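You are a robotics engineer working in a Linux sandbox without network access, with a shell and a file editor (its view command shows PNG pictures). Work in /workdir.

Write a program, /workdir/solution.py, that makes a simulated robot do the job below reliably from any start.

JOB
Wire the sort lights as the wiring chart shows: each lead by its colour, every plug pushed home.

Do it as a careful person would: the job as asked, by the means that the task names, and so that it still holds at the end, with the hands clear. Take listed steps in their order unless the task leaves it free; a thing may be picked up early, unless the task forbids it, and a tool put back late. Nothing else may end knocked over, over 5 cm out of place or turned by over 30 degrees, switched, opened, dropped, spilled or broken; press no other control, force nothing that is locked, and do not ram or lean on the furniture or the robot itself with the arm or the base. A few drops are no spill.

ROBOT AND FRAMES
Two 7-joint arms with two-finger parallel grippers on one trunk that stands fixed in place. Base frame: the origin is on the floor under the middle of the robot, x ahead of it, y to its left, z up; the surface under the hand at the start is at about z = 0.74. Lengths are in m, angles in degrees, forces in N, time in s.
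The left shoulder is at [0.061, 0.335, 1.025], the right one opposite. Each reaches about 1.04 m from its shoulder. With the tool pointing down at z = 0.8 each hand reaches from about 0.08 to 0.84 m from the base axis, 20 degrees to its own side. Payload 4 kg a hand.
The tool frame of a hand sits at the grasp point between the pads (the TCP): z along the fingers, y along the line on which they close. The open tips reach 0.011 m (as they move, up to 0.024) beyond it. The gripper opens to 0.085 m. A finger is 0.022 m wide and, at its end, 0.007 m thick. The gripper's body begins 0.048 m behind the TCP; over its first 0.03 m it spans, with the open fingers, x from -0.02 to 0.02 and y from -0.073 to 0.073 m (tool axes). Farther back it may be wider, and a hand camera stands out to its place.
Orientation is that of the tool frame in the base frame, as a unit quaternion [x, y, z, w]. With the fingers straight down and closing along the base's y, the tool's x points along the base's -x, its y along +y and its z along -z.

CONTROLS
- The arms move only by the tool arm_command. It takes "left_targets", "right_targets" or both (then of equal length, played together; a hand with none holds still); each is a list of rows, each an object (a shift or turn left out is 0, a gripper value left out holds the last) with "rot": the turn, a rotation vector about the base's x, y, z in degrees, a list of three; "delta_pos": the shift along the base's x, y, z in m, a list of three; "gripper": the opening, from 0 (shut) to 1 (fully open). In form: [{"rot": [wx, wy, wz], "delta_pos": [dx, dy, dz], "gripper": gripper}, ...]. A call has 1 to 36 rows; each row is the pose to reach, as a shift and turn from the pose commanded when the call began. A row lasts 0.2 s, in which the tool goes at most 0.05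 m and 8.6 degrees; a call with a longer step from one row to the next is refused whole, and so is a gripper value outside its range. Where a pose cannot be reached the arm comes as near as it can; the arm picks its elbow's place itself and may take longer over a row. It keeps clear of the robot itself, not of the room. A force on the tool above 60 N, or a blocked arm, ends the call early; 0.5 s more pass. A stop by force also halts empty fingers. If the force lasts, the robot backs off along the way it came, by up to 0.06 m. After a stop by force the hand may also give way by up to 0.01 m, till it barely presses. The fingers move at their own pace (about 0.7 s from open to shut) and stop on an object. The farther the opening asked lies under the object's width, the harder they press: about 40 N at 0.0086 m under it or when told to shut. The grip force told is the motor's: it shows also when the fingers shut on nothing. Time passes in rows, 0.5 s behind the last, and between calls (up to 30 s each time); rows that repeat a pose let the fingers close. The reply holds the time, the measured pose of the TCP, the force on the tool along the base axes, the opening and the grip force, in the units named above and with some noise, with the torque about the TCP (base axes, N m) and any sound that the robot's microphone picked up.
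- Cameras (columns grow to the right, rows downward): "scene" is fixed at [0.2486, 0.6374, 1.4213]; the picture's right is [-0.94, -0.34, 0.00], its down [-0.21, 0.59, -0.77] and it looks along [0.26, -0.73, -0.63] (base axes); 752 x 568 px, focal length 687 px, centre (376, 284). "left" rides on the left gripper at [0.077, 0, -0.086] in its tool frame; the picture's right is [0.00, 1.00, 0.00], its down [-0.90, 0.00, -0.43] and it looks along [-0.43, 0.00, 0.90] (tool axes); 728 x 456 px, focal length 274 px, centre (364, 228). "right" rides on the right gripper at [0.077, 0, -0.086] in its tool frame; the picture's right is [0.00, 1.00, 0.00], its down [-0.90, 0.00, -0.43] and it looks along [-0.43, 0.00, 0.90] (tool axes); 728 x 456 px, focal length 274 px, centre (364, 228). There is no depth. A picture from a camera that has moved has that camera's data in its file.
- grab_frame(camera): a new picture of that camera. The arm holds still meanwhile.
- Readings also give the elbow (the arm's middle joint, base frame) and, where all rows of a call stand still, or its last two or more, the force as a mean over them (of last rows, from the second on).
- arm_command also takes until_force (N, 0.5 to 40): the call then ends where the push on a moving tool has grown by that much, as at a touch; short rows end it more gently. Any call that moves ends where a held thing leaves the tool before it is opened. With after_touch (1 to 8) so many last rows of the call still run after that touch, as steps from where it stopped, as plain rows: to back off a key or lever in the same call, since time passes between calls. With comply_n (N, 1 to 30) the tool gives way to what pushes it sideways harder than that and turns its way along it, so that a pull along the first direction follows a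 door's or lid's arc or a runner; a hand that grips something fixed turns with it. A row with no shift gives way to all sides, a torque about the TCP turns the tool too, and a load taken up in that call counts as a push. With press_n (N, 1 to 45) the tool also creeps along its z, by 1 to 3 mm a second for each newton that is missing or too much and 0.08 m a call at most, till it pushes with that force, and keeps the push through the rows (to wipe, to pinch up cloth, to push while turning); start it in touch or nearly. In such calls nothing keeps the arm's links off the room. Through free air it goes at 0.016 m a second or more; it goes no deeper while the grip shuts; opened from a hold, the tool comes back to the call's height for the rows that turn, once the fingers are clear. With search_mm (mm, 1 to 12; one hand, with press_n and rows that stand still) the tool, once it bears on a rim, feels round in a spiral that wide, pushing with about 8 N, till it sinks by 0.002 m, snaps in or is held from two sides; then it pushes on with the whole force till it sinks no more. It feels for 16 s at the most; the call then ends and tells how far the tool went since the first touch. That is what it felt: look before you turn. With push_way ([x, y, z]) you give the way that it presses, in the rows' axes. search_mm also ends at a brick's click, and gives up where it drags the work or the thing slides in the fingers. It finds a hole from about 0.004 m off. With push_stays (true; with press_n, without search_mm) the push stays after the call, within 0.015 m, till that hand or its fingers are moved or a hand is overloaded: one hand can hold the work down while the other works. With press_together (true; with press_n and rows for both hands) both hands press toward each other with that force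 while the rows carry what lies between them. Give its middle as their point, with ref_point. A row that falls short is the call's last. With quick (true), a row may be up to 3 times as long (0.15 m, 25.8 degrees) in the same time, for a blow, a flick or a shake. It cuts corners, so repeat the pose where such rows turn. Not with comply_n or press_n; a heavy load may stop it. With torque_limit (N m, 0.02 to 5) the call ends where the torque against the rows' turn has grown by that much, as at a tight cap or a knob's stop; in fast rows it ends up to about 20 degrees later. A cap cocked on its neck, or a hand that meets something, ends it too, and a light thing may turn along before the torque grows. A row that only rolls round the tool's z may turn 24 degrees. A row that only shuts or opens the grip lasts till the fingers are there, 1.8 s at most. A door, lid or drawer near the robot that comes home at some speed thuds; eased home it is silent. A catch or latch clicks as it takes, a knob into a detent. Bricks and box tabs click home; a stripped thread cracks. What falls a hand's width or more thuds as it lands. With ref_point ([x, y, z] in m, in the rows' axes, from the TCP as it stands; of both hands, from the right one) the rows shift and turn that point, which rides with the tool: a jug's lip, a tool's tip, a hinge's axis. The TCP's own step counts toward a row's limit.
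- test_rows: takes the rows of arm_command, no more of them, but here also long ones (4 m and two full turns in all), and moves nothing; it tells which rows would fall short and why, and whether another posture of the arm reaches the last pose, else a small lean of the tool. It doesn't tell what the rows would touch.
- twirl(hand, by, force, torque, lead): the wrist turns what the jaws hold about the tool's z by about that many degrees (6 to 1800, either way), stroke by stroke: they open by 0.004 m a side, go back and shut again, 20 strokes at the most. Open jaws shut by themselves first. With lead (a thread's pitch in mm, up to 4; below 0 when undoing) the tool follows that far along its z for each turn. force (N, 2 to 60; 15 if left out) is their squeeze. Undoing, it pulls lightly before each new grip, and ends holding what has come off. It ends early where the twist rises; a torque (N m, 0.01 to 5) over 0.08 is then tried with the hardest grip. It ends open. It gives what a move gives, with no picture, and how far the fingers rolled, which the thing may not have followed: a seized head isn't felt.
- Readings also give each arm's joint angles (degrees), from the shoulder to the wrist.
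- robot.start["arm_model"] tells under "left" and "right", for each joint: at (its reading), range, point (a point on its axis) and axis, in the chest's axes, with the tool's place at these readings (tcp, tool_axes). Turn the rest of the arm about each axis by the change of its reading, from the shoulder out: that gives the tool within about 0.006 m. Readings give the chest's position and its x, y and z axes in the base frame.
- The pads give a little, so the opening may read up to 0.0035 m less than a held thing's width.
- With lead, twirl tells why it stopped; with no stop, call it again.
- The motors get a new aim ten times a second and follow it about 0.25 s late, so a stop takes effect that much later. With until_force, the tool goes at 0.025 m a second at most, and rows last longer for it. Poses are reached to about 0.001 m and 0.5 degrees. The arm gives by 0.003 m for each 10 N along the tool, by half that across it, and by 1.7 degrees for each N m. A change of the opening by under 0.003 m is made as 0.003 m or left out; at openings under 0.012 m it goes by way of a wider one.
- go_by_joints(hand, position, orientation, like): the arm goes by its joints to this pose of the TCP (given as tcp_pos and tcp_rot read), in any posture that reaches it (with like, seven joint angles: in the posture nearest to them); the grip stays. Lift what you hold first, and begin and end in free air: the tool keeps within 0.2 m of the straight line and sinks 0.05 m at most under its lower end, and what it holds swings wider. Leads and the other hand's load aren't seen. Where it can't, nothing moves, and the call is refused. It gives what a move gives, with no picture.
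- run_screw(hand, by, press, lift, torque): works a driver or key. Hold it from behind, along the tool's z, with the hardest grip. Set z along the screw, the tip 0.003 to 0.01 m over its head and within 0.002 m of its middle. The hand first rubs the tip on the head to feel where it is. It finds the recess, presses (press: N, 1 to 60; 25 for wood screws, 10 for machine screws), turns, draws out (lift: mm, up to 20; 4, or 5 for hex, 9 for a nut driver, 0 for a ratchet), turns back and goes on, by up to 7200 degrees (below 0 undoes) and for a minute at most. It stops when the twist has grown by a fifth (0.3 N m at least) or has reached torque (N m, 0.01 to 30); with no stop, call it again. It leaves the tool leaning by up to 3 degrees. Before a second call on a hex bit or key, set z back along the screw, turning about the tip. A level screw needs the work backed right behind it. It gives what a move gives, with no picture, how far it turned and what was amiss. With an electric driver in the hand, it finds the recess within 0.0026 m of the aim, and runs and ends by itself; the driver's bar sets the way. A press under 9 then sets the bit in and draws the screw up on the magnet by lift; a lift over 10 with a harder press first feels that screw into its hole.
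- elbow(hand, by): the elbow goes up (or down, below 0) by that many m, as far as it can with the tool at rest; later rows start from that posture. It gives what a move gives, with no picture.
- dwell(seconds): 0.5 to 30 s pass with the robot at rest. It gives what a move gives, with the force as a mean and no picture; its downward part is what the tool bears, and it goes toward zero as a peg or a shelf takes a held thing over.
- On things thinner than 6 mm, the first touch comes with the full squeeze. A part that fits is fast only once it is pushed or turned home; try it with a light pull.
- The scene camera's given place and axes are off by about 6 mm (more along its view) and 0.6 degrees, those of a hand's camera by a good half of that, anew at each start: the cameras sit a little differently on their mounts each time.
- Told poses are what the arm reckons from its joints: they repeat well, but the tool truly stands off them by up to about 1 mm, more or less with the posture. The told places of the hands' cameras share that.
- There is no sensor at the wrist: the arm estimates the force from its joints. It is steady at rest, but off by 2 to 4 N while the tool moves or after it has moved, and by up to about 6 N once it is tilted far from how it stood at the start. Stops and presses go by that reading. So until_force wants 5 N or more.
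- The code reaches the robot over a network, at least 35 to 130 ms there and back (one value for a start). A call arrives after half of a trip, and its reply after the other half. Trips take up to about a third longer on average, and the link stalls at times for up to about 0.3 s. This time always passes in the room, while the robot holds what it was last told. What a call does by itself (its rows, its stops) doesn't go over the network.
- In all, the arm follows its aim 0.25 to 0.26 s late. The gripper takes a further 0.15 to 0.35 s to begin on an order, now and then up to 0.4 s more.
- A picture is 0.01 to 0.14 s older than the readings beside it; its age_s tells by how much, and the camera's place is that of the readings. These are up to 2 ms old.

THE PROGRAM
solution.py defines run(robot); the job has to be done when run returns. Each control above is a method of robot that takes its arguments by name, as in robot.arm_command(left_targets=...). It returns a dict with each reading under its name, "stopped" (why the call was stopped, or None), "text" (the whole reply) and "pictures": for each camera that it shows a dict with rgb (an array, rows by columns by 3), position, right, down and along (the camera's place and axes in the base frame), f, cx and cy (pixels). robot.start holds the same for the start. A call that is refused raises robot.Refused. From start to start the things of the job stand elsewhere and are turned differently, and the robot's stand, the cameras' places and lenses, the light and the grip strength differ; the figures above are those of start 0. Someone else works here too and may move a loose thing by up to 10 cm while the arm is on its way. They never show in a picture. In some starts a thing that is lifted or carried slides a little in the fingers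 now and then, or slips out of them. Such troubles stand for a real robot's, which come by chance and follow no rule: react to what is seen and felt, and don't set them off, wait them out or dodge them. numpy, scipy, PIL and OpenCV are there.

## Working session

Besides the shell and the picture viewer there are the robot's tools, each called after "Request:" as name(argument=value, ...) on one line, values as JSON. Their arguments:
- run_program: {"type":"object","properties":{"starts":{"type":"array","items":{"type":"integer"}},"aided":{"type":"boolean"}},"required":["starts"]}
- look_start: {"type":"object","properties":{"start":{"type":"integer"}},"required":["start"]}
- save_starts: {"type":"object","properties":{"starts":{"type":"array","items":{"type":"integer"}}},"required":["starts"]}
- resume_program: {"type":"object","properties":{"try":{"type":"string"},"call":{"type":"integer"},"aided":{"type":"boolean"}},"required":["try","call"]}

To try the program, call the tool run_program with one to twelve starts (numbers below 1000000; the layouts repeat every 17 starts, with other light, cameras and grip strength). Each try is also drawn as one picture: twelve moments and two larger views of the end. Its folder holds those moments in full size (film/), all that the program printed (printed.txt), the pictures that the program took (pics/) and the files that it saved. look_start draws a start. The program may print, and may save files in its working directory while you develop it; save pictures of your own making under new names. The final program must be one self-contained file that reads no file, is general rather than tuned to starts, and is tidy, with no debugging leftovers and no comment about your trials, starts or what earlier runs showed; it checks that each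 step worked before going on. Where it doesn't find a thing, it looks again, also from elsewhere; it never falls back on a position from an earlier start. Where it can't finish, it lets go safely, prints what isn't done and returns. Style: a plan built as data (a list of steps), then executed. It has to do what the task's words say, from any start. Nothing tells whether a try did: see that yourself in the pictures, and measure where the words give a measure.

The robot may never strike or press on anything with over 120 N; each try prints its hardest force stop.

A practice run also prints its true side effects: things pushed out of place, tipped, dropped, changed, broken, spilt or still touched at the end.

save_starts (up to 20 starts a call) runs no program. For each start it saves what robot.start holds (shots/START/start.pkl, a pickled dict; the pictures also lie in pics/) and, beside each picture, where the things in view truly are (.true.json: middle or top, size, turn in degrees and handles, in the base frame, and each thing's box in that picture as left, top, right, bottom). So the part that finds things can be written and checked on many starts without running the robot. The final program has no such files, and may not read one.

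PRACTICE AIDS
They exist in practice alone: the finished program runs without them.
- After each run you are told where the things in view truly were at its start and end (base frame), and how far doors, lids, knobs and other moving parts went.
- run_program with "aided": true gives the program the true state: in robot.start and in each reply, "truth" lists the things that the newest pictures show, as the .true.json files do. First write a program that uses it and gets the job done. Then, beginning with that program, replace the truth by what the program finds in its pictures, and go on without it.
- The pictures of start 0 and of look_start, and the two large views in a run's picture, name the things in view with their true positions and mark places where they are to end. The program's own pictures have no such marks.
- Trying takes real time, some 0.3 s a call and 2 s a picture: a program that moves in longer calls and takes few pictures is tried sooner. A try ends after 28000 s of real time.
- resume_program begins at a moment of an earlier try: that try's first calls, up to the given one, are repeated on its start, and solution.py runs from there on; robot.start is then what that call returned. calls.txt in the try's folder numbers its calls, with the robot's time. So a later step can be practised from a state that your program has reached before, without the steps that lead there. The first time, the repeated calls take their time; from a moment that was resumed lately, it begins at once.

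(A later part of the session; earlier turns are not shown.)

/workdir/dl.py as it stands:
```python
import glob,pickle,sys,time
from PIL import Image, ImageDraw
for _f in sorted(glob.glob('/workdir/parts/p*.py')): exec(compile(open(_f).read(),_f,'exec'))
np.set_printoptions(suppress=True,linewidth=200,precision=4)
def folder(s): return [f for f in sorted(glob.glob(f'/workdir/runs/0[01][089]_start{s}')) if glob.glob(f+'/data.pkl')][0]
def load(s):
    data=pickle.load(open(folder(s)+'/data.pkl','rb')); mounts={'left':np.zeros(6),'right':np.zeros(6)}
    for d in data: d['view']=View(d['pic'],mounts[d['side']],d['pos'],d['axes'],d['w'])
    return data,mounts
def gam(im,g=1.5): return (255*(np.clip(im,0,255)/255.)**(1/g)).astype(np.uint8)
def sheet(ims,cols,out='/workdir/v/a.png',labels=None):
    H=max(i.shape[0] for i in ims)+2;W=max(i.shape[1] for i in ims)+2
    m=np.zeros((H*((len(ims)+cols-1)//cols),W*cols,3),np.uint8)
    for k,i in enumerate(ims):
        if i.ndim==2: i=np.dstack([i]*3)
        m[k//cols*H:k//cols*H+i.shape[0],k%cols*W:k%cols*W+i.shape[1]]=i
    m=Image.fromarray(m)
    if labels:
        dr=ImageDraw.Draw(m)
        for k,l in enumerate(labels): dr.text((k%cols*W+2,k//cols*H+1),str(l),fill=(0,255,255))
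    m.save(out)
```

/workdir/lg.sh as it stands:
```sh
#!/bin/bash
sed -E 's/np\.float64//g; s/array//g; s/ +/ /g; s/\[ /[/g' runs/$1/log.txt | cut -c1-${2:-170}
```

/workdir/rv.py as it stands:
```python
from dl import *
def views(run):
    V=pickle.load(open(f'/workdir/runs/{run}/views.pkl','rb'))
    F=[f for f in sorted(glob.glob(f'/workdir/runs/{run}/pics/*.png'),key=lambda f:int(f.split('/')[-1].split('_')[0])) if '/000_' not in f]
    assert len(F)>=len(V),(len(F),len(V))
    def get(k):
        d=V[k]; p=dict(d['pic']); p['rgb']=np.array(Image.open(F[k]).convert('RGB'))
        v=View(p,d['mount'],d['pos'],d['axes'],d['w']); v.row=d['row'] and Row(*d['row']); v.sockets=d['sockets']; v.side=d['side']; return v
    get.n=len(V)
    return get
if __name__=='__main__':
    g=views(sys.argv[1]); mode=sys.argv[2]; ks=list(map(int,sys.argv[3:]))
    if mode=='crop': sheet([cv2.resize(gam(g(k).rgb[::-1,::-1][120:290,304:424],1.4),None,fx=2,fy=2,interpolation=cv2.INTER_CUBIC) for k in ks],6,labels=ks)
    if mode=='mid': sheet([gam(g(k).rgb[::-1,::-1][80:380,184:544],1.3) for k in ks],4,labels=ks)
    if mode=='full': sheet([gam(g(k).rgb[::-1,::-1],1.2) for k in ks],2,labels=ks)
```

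View /workdir/runs/014_start22/film.png

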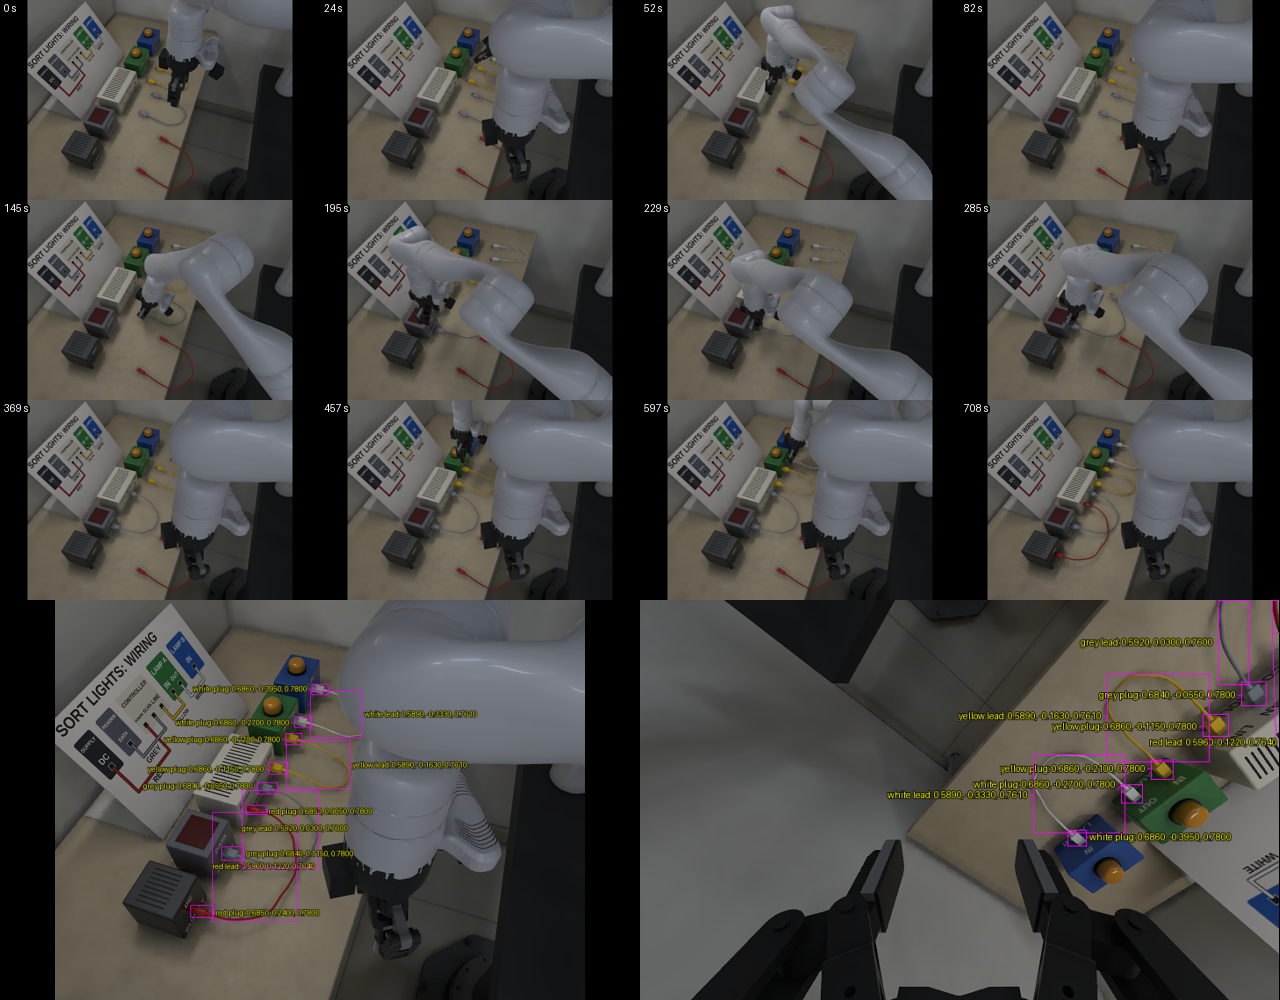

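```bash
cd /workdir && for s in 17 19 23; do echo == $s; ./lg.sh 014_start$s 150 | grep -E 'gripped|hold|entered|searched|pushed|seat|SHORT|TEXT|ELBOW|SETBACK|order' | cut -d' ' -f3- ; done; ./lg.sh 014_start22 150 | tail -n +120 | grep -E 'gripped|hold|entered|searched|pushed|seat|SHORT|TEXT|ELBOW|SETBACK|order' | cut -d' ' -f3-
```

```text
== 17
order ('white', 'grey', 'yellow', 'red') 1.485 {'red': [[], []], 'grey': [[], []], 'yellow': [['grey', 'white'], []], 'white': [[], []]}
#19 gripped white w 0.0168 32.7 F [0.2 -1.1 1.8] dz -0.0004 fit-plug [0.7 -0.2 0. ] in hand [-4.5 -0.2 21.6] 0.8576
#20 hold [[0.0, 0.71, 0.71], [0.0, 0.95, 0.95]] w 0.0168
entered 0.0052 off [-0.1 -0. -0.4] [5.2 0.2 0.2] F [-4. -0.3 3.5]
pushed True [1. 0.3 -0. ] F [-11.1 -1.4 3.4]
#21 seat LAMP B IN [-0.3 0.2 0. ] 0.7089 0.5206 0.9999
#24 gripped white w 0.0168 32.6 F [0.6 -0.2 2.6] dz 0.0002 fit-plug [1.5 0.3 0. ] in hand [-4.5 0.3 22.2] 0.8635
#25 hold [[0.0, 0.65, 0.65], [0.0, 0.95, 0.95]] w 0.0173
entered 0.0051 off [-0.3 0.5 -0.3] [5.1 0.5 -0.1] F [-4.9 -1.8 3.1]
pushed True [1.5 0.4 0.1] F [-18.9 -0.8 6.6]
#26 seat LAMP A OUT [-0.7 0.5 0. ] 0.718 0.8238 1.0
#29 gripped grey w 0.0168 32.9 F [-2.5 0.4 0.9] dz 0.0003 fit-plug [0.7 -0. 0. ] in hand [-3.4 -0. 23.6] 0.7611
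#30 hold [[0.0, 0.55, 0.55], [0.0, 0.94, 0.94]] w 0.0168
entered 0.004 off [0.1 -0.3 -0.1] [4. -0.2 0.1] F [-9.8 0.9 2.1]
pushed True [1.5 0.2 -0.1] F [-15. 3.5 4.4]
#31 seat READER DATA [0.8 0.2 0. ] 0.7718 0.6266 0.9996
#34 gripped grey w 0.0168 32.9 F [-2.1 0.2 2.2] dz -0.0001 fit-plug [0.5 0. 0. ] in hand [-3.1 -0. 23.1] 0.618
#35 hold [[1.0, 0.44, 0.39], [-1.0, 0.67, 0.65]] w 0.0173
entered 0.0028 off [-0.7 0.4 -0.4] [2.8 -0. 0.2] F [-12.3 1.9 2.3]
pushed True [0.6 0.1 -0.2] F [-19.9 5.1 4.3]
#36 seat CONTROLLER SCAN [0.8 0.3 0. ] 0.7829 0.728 0.9994
#39 gripped yellow w 0.0168 32.9 F [0.7 -1. 1.7] dz 0.0004 fit-plug [0. -0.2 0. ] in hand [-3.1 -0.2 22.1] 0.9401
#40 hold [[0.0, 0.76, 0.76], [0.0, 0.95, 0.95]] w 0.0168
entered 0.0038 off [-0.1 0. 0.1] [3.8 0.2 -0.2] F [-8.2 -1.9 2.7]
pushed True [0.5 0.5 0.2] F [-24.3 -3.5 8.3]
#41 seat CONTROLLER LINE [0.3 -0. 0. ] 0.8666 0.8415 1.0
#44 gripped yellow w 0.0168 32.7 F [-0.4 -1.5 2. ] dz 0.0001 fit-plug [-0.2 -0.5 0. ] in hand [-3. -0.5 21.7] 0.9255
#45 hold [[1.0, 0.61, 0.6], [0.0, 0.89, 0.89]] w 0.0168
entered 0.0044 off [-0.1 0.1 -0.1] [4.4 0.2 0.3] F [-5.6 -1.7 2.9]
pushed True [0.8 0.4 0.1] F [-15.4 -2.1 6.1]
#46 seat LAMP A IN [0.7 0.2 0. ] 0.8818 0.8463 1.0
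#49 gripped red w 0.0127 32.7 F [-2.6 1.4 1.6] dz 0.0002 fit-plug [-0.8 -0.5 0. ] in hand [-2.2 -0.5 22.2] 0.9558
#50 hold [[0.0, 0.82, 0.82], [1.0, 0.91, 0.86]] w 0.0127
entered 0.0038 off [0.3 -0.2 0.1] [3.8 -0.2 -0. ] F [-9.5 2.2 3. ]
pushed True [0.9 -0.4 -0.4] F [-20.6 3.3 2.5]
#51 seat SUPPLY DC [1.3 -0.3 0. ] 0.9243 0.8263 0.9924
#54 gripped red w 0.0132 33.0 F [-3.8 6.1 13.1] dz 0.0022 fit-plug [0. 0.2 0. ] in hand [-0.5 0.2 25.9] 0.9115
#55 hold [[0.0, 0.73, 0.73], [1.0, 0.67, 0.67]] w 0.0127
entered 0.0034 off [0. -0. -0.3] [3.4 -0.1 -0.5] F [-10.5 4.5 0.9]
pushed True [-1. -0.3 -0.8] F [-20.6 3.2 -3.1]
#56 seat CONTROLLER POWER [0.8 -0.5 0. ] 0.9313 0.9238 0.9959
== 19
order ('white', 'yellow', 'grey', 'red') 0.0 {'red': [[], []], 'grey': [[], []], 'yellow': [[], []], 'white': [[], []]}
#20 gripped white w 0.0168 44.2 F [-0.8 0.5 -0.3] dz -0.0006 fit-plug [0.7 0.2 0. ] in hand [-4.6 0.2 21.4] 0.7873
#21 hold [[0.0, 0.73, 0.73], [0.0, 0.93, 0.93]] w 0.0168
entered 0.0038 off [0. -0.1 -0.4] [3.8 -0.6 -0.7] F [-7.1 -1.1 1.6]
pushed True [0.6 -0.9 -0.8] F [-27.3 0.9 5.8]
#22 seat LAMP B IN [-0.7 -0.3 0. ] 0.6971 0.5197 0.9999
#25 gripped white w 0.0168 44.1 F [0.2 1.9 -0.1] dz -0.0001 fit-plug [1.3 0.7 0. ] in hand [-4.4 0.7 21.9] 0.8074
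#26 hold [[0.0, 0.77, 0.77], [0.0, 0.95, 0.95]] w 0.0168
entered 0.0045 off [-0. 0.2 0.4] [4.5 -0.3 0.2] F [-5.7 0.4 0.4]
pushed True [1.3 -0.4 0. ] F [-20. -0.2 4.8]
#27 seat LAMP A OUT [-0.5 -0.3 0. ] 0.7191 0.8416 1.0
#30 gripped yellow w 0.0168 44.3 F [-0.3 0.3 -0.3] dz 0.0005 fit-plug [-0.3 0. 0. ] in hand [-3. -0. 22.1] 0.9377
#31 hold [[-1.0, 0.8, 0.7], [0.0, 0.96, 0.96]] w 0.0168
entered 0.0053 off [0. 0.2 -0.4] [5.3 -0.3 -0.5] F [-5.5 0.9 -2.6]
pushed True [-0.5 -0.3 -0.5] F [-17.7 -2.9 2.8]
#32 seat CONTROLLER LINE [-0. -0.3 0. ] 0.825 0.7904 1.0
#35 gripped yellow w 0.0168 43.6 F [-0.8 1.5 -0.6] dz -0.0006 fit-plug [-0.3 0.3 0. ] in hand [-3. 0.3 21. ] 0.9247
#36 hold [[0.0, 0.78, 0.78], [0.0, 0.93, 0.93]] w 0.0168
entered 0.004 off [0.6 0.8 0.4] [4. -0.1 0.2] F [-6.8 0.5 2.1]
pushed True [-0.5 0. -0.3] F [-13.5 1. 0.4]
#37 seat LAMP A IN [0.2 0.2 0. ] 0.8388 0.7792 1.0
#40 gripped grey w 0.0168 43.8 F [1.6 0.9 -0.2] dz -0.0002 fit-plug [0.2 -1.3 0. ] in hand [-2.9 -1.3 23. ] 0.6926
#41 hold [[0.0, 0.56, 0.56], [0.0, 0.8, 0.8]] w 0.0168
entered 0.003 off [-0.2 -0.6 -0.3] [3. -0.1 0.2] F [-9. 3.4 2.7]
pushed True [0.3 0.1 0.1] F [-12.2 5.3 2.7]
#42 seat READER DATA [0.2 0.5 0. ] 0.7945 0.6522 0.9984
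#45 gripped grey w 0.0168 44.4 F [0.9 2.7 -0.6] dz -0.0002 fit-plug [0.5 -1.3 0. ] in hand [-3.3 -1.3 23.1] 0.7222
#46 hold [[-3.0, 0.67, 0.4], [0.0, 0.7, 0.7]] w 0.0172
entered 0.0032 off [0.2 -0.3 0.4] [3.2 -0.1 -0.3] F [-7.5 4.1 1.1]
pushed True [0.7 -0.1 -0.2] F [-28.1 6.5 5.5]
#47 seat CONTROLLER SCAN [0. 0.5 0. ] 0.8129 0.7501 0.9995
#50 gripped red w 0.0127 43.5 F [1.1 1.8 -1.1] dz -0.0004 fit-plug [-1. -1.3 0. ] in hand [-2.9 -1.3 21.8] 0.9574
#51 hold [[0.0, 0.81, 0.81], [0.0, 0.92, 0.92]] w 0.0127
entered 0.0037 off [-0.2 -0.2 -0.1] [3.7 0.5 0.2] F [-8. 2.7 1.6]
pushed True [-0.7 0.1 0.1] F [-11.6 2. 5.1]
#52 seat SUPPLY DC [0.5 0.5 0. ] 0.9513 0.8588 0.9997
#55 gripped red w 0.0127 44.0 F [1.2 1.3 0.3] dz -0.0006 fit-plug [-1.8 -1.5 0. ] in hand [-1.5 -1.5 23.3] 0.8935
#56 hold [[-1.0, 0.58, 0.54], [3.0, 0.69, 0.08]] w 0.0127
entered 0.0029 off [-0.8 -0.1 -0. ] [2.9 -0.1 0.2] F [-7.4 3.5 2.3]
pushed True [-1.1 -0.2 -0.2] F [-17.5 5.7 2.1]
#57 seat CONTROLLER POWER [0.3 0.3 0. ] 0.9562 0.9649 0.9996
== 23
order ('grey', 'yellow', 'white', 'red') 1.1697 {'red': [[], []], 'grey': [[], []], 'yellow': [[], []], 'white': [[], []]}
#19 gripped grey w 0.0172 38.5 F [2.6 0.7 0.4] dz -0.0 fit-plug [0.5 1.2 0. ] in hand [-3.3 1.2 23.2] 0.7425
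#20 hold [[0.0, 0.5, 0.5], [0.0, 0.89, 0.89]] w 0.0168
entered 0.0032 off [0.1 0. 0.3] [3.2 -0.6 -0.1] F [-7.6 2.6 2.8]
pushed True [0.9 -0.4 -0. ] F [-14.5 2.7 4.2]
#21 seat READER DATA [1. 0.2 0. ] 0.8128 0.689 0.9992
#24 gripped grey w 0.0168 38.5 F [-0.1 0.4 0.8] dz 0.0008 fit-plug [0.7 1. 0. ] in hand [-3.3 1. 24. ] 0.7107
#25 hold [[0.0, 0.49, 0.49], [-4.0, 0.64, 0.38]] w 0.0168
entered 0.0026 off [0.5 -0. -0.5] [2.6 -0.2 -0. ] F [-9.6 4.1 4.4]
pushed True [0.3 -0.4 -0.3] F [-22.5 4. 6.8]
#26 seat CONTROLLER SCAN [0.5 -0. 0. ] 0.8158 0.7604 0.9996
#29 gripped yellow w 0.0172 39.0 F [0.2 -1.9 1.2] dz -0.0001 fit-plug [0.2 0.7 0. ] in hand [-2.7 0.7 23.8] 0.8822
#30 hold [[0.0, 0.87, 0.87], [0.0, 0.97, 0.97]] w 0.0172
entered 0.0044 off [-0. 0.4 -0.1] [4.4 -0.2 0.5] F [-6. -1.9 1.6]
pushed True [1.1 0.1 0.2] F [-20.7 -1.3 1.9]
#31 seat CONTROLLER LINE [0.3 0.3 0. ] 0.8375 0.804 1.0
#34 gripped yellow w 0.0172 38.6 F [-0.1 -1.6 0.3] dz 0.0002 fit-plug [-0. 0.8 0. ] in hand [-2.8 0.8 21.8] 0.8647
#35 hold [[0.0, 0.78, 0.78], [0.0, 0.95, 0.95]] w 0.0168
entered 0.0057 off [-0.1 0. -0.2] [5.7 0. -0.1] F [-4.4 -0.8 1.8]
pushed True [-0.1 0.2 -0.1] F [-12. 0. 1.9]
#36 seat LAMP A IN [0.7 0. 0. ] 0.8535 0.8119 1.0
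#39 gripped white w 0.0172 39.0 F [0.2 0.2 1. ] dz 0.0002 fit-plug [0.3 0.8 0. ] in hand [-3.8 0.8 22. ] 0.8139
#40 hold [[0.0, 0.73, 0.73], [0.0, 0.97, 0.97]] w 0.0168
entered 0.0051 off [0.1 -0. -0.3] [5.1 0.2 0.2] F [-4.7 0.4 1.6]
pushed True [2. 0.1 -0.2] F [-17.3 1.3 4.8]
#41 seat LAMP B IN [-0.2 0.3 0. ] 0.7208 0.6332 0.9997
#44 gripped white w 0.0168 39.0 F [-1.1 -1.2 0.7] dz -0.0001 fit-plug [0.7 0.5 0. ] in hand [-3.8 0.5 21.8] 0.8427
#45 hold [[1.0, 0.36, 0.34], [0.0, 0.96, 0.96]] w 0.0168
entered 0.0048 off [-0.2 0.1 0.4] [4.8 0.2 0.3] F [-6.5 -1.8 0. ]
pushed True [0.8 0.3 -0.2] F [-18.7 -4.2 0.8]
#46 seat LAMP A OUT [-0.5 0.7 0. ] 0.7852 0.8949 1.0
#49 gripped red w 0.0128 39.1 F [1. 1.6 1.8] dz 0.0001 fit-plug [-0.7 1.2 0. ] in hand [-2.4 1.2 22.2] 0.9712
#50 hold [[0.0, 0.76, 0.76], [0.0, 0.83, 0.83]] w 0.0128
entered 0.0035 off [-0.2 0.9 -0.5] [3.5 -0.6 0.2] F [-6.7 1.1 3.1]
pushed True [-0. -0.7 -0.1] F [-14.2 2. 5.4]
#51 seat CONTROLLER POWER [1. -0.5 0. ] 0.9638 0.9647 0.9999
#54 gripped red w 0.0128 38.6 F [1.4 2.3 3.5] dz -0.0 fit-plug [-1. 1.2 0. ] in hand [-1.8 1.2 21.9] 0.9031
#55 hold [[0.0, 0.78, 0.78], [0.0, 0.81, 0.81]] w 0.0128
entered 0.0036 off [0.1 -0.3 -0.1] [3.6 -0.7 0.1] F [-6. 1.4 3.1]
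pushed True [0.5 -0.2 0.1] F [-18.1 2.7 6.3]
#56 seat SUPPLY DC [1.5 -0.2 0. ] 0.9505 0.8729 0.9998
pushed True [1.7 -0.1 -0.1] F [-13.9 -0.7 0.5]
#49 seat LAMP B IN [0. 0.3 0. ] 0.6816 0.5061 0.9999
#52 gripped white w 0.0167 28.5 F [-1.2 -1.4 0.5] dz -0.0002 fit-plug [0.7 -0.2 0. ] in hand [-4.2 -0.2 21.6] 0.8408
#53 hold [[0.0, 0.78, 0.78], [0.0, 0.95, 0.95]] w 0.0167
entered 0.0047 off [0.1 0.1 0. ] [4.7 0.1 0.1] F [-5.5 0.5 0.4]
pushed True [1.5 0.2 -0.1] F [-19.6 -0.8 3.8]
#54 seat LAMP A OUT [-0.2 0.7 0. ] 0.7488 0.8639 1.0
#57 gripped red w 0.0127 28.8 F [1.7 1.7 0.1] dz 0.0002 fit-plug [0.3 0.5 0. ] in hand [-3.3 0.5 22.5] 0.9955
#58 hold [[0.0, 0.72, 0.72], [0.0, 0.85, 0.85]] w 0.0127
entered 0.0047 off [-0.3 -0.2 -0.3] [4.7 -0.5 0.2] F [-3.8 -1.7 2.2]
pushed True [0.6 -0.7 0.2] F [-7.8 -2.6 4.7]
#59 seat SUPPLY DC [1.3 -0.3 0. ] 0.9266 0.9194 0.9999
#62 gripped red w 0.0127 28.3 F [2.5 -2. 1.2] dz 0.0004 fit-plug [0.3 1. 0. ] in hand [-3.3 1. 22.7] 0.9956
#63 hold [[1.0, 0.58, 0.57], [0.0, 0.88, 0.88]] w 0.0127
entered 0.0047 off [0.3 -0.4 0.6] [4.7 -0. -0.1] F [-6.2 2.7 3.1]
pushed True [0.4 0.2 -0.2] F [-8.9 4.7 2.7]
#64 seat CONTROLLER POWER [1.2 -0. 0. ] 0.9342 0.9255 0.9902
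```

```bash
cd /workdir && cat > st.py <<'E'
import sys,re,glob
# per run: grip, and per push: colour, peak force before snap, where it ended
for run in sorted(sum((glob.glob('runs/'+a+'*') for a in sys.argv[1:]),[])):
    L=open(run+'/log.txt').read().split('\n'); out=[]; grip=0
    num=lambda s:[float(x) for x in re.findall(r'-?\d+\.?\d*',s)]
    for l in L:
        l=l.replace('np.float64','')
        m=re.search(r'gripped (\w+) w \S+ (\S+)',l)
        if m: c=m.group(1); grip=float(m.group(2))
        if ' entered' in l or ' sleeve' in l: F=[]
        if '   push ' in l: v=num(l.split('push')[1]); F.append((v[0],-v[6]))
        if ' pushed ' in l:
            j=max(range(1,len(F)),key=lambda i:F[i][0]-F[i-1][0]) if len(F)>1 else 0
            out.append('%s%s%.0f@%.1f>%.1f'%(c[0],'' if 'True' in l else '!',F[j-1][1],F[j-1][0],F[-1][0]))
    print(run[5:],'grip %.0f'%grip,' '.join(out))
E
python st.py 014
```

```text
014_start17 grip 33 w12@-3.3>1.0 w16@-2.5>1.5 g16@-2.3>1.5 g21@-3.7>0.6 y25@-3.9>0.5 y16@-3.9>0.8 r19@-1.4>0.9 r13@-5.3>-1.0
014_start19 grip 44 w29@-3.5>0.6 w19@-2.8>1.3 y15@-3.2>-0.5 y16@-4.9>-0.5 g13@-4.3>0.3 g28@-1.0>0.7 r12@-4.4>-0.7 r20@-4.8>-1.1
014_start22 grip 28 g!37@0.9>7.7 g22@-2.9>1.1 g17@-4.2>-0.6 y20@-3.3>0.6 y21@-3.3>0.7 w14@-2.5>1.7 w19@-2.8>1.5 r6@-3.0>0.6 r9@-3.6>0.4
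014_start23 grip 39 g15@-3.1>0.9 g22@-3.7>0.3 y21@-3.5>1.1 y11@-3.1>-0.1 w14@-2.1>2.0 w18@-3.7>0.8 r12@-3.3>-0.0 r14@-3.8>0.5
```

```bash
cd /workdir && ./lg.sh 013_start0 150 | grep -E -A14 'sleeve' | cut -d' ' -f3- | head -70; sed -n 1,12p runs/014_start22/calls.txt | cut -c1-200
```

```text
sleeve 0.007 [1.5 0.7 1.6]
push [-7.3 0.1 0.1] [0. 0.2 -0.2] [-3.5 0.7 2.4]
push [-7.2 -0.2 -1.1] [0. 0.5 0. ] [-7. 0.4 2.1]
push [-6.8 0.1 -1.2] [-0.1 0.3 -0.2] [-9.5 0. 1.3]
push [-5.9 0.2 -1. ] [-0.1 0.5 -0.1] [-11.4 0.9 0.1]
push [-2.9 0.3 0.3] [-0.1 -0.1 0.3] [-10.1 0. -1.7]
push [-1.8 0.1 -0.1] [0.3 -0.2 0. ] [-12.3 0.6 0.1]
pushed True [-1.8 0.1 -0.1] F [-12.3 0.6 0.1]
#22 seat LAMP B IN [0.3 1. 0. ] 8.716 0.4688 0.9985 hole 0.0894
STEP plug_in LAMP A OUT
#23 look for white [(([0.538, -0.213]), 28, 0.74, 0.03)]
#24 hover [0.5376 -0.2123 0.747 ] 27.6 match 0.7608 room 0.03 ((0.031), True, 15, 28) [50. 46. 61. 114. -72. 48. -100.]
#25 gripped w 0.0172 40.0 F [0.8 0. 0.5] dz 0.0005 fit-plug [-0.3 1.1 0. ] in hand [-3.1 0.9 22.1] white white 7.2315
#26 hold [-0. 0. -0.3] [0. -0. -0.] 7.2515 w 0.0168 ref [0. 0. 0.] [0. 2.8 0. ]
entered 0.0051 off [0.1 0. -0.2] [5.1 0.2 0.2] F [-5.9 -0.2 0.8]
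--
sleeve 0.007 [-0.4 0.6 1. ]
push [-7.1 0.4 1. ] [0.1 0.2 -0.1] [-5.6 -0.5 1.6]
push [-6.8 0.7 -0.7] [0.1 0.6 -0.2] [-10.1 0. 2.3]
push [-6.7 0.4 -0.9] [-0.1 0.5 0.3] [-11.4 -0.2 0.1]
push [-6.1 0.5 0. ] [0. 0.1 -0.1] [-14.1 -0.8 -0.6]
push [-2.4 0.4 0.8] [0.1 -0.1 -0.2] [-11.2 0.3 -1.9]
push [-2.3 0.2 0.9] [0. 0. 0.] [-15.4 -1. -1.8]
pushed True [-2.3 0.2 0.9] F [-15.4 -1. -1.8]
#28 seat LAMP A OUT [0.2 0.7 0. ] 8.9737 0.8736 0.9994 hole 0.091
STEP plug_in READER DATA
#29 look for grey [(([0.59 , -0.076]), -3, 0.83, 0.03), (([0.596, 0.034]), -2, 0.8, 0.03)]
#30 hover [0.5946 0.0332 0.7455] -3.0 match 0.8339 room 0.03 ((0.031), True, 15, -3) [21. 47. -21. 85. 36. 42. 123.]
#31 gripped w 0.0168 39.6 F [2. -1.2 0.7] dz 0.0004 fit-plug [-0.8 -1.1 0. ] in hand [-1.8 -1. 23.3] grey grey 4.7704
#32 hold [0. 0. 0.2] [-0. 0.4 -0. ] 5.1141 w 0.0168 ref [0. 0. 0.8] [-0. 3.5 -0. ]
entered 0.0013 off [-0.6 -0.6 0.6] [1.3 -0.7 0.4] F [-7.6 0.4 3. ]
--
sleeve 0.0 [0.7 -1. 0.6]
SETBACK the fingers missed the sleeve of the plug in READER DATA
STEP plug_in READER DATA
#42 seat READER DATA [-10. -1.3 0. ] 5.7608 0.7078 0.9995 hole 0.4141
sleeve 0.0 [0.1 -0.3 2.3]
SETBACK the fingers missed the sleeve of the plug in READER DATA
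STEP plug_in READER DATA
#43 seat READER DATA [-10. -0.8 0. ] 5.7929 0.7235 0.9997 hole 0.4578
sleeve 0.0 [-0.8 -0.3 2.2]
SETBACK the fingers missed the sleeve of the plug in READER DATA
STEP plug_in CONTROLLER SCAN
#44 look for grey [(([0.578, -0.019]), -29, 0.79, 0.03)]
#45 hover [0.5775 -0.0203 0.7455] -30.0 match 0.8377 room 0.03 ((0.031), True, 15, -30) [13. 52. -39. 84. 48. 45. 140.]
#46 gripped w 0.0168 40.0 F [1.8 0.3 -0.7] dz 0.0001 fit-plug [1.8 -0.2 0. ] in hand [-4.4 -0.5 23.7] grey grey 5.0726
#47 hold [0.1 -0. -0.8] [0. 3.3 -0. ] 5.6721 w 0.0168 ref [0. -0. -0.8] [-0. -3.5 0. ]
entered 0.0048 off [0.1 -0. 0.1] [4.8 -0.1 0.2] F [-5.4 1.2 3.1]
push [-3.8 -0.4 -0. ] [0.1 0.1 0.2] [-7. 0.8 3.7]
push [-3.4 -0.4 -0.1] [-0.2 -0.2 0. ] [-10.4 1. 5.3]
pushed False [-3.4 -0.4 -0.1] F [-10.4 1. 5.3]
#48 seat CONTROLLER SCAN [1.8 -0.2 0. ] 5.4183 0.5615 0.9997 hole 0.71
SETBACK there is no grey plug in CONTROLLER SCAN
STEP plug_in CONTROLLER SCAN
#49 look for grey []
#50 look for grey []
--
sleeve 0.007 [-1.3 2. -0.3]
push [-8.1 0.8 -0.3] [0.1 0.1 0.2] [-5.1 0.8 0.6]
push [-8.2 1.2 -0.8] [-0.5 0.3 0.2] [-8.1 -0.3 1.3]
push [-7.9 1. -1.1] [0.1 0.2 0.3] [-9.4 0. 0.7]
push [-7.2 1. -1.2] [0.2 0.1 -0.1] [-12.1 0.1 0.8]
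push [-6.5 1.2 -1.2] [-0.2 0.1 -0.1] [-14.7 0.3 -0.8]
push [-6.1 1.1 -0.9] [-0.3 0.5 0. ] [-16.9 0.8 -0.9]
push [-2.9 1.1 -0.2] [0.2 -0.3 -0.2] [-14.4 -1. -1.5]
push [-2.2 0.5 0.3] [0. 0.1 0.4] [-17.3 -0.6 -1.4]
pushed True [-2.2 0.5 0.3] F [-17.3 -0.6 -1.4]
#78 seat CONTROLLER LINE [0.5 1. 0. ] 6.8645 0.864 1.0 hole 0.0518
STEP plug_in LAMP A IN
#79 look for yellow [(([0.519, -0.163]), -43, 0.72, 0.002), (([0.655, -0.053]), -3, 0.64, 0.03)]
1 2.4 s go_by_joints
2 3.5 s dwell
3 3.6 s grab_frame
4 5.7 s go_by_joints
5 9.0 s go_by_joints
6 11.2 s arm_command
7 12.2 s dwell
8 12.3 s grab_frame
9 13.8 s arm_command
10 14.9 s dwell
11 15.0 s grab_frame
12 17.2 s arm_command
```

```bash
cd /workdir && python rv.py 014_start22 mid 18 19 20 21 22 23 24 29
```

```text
(no output)
```

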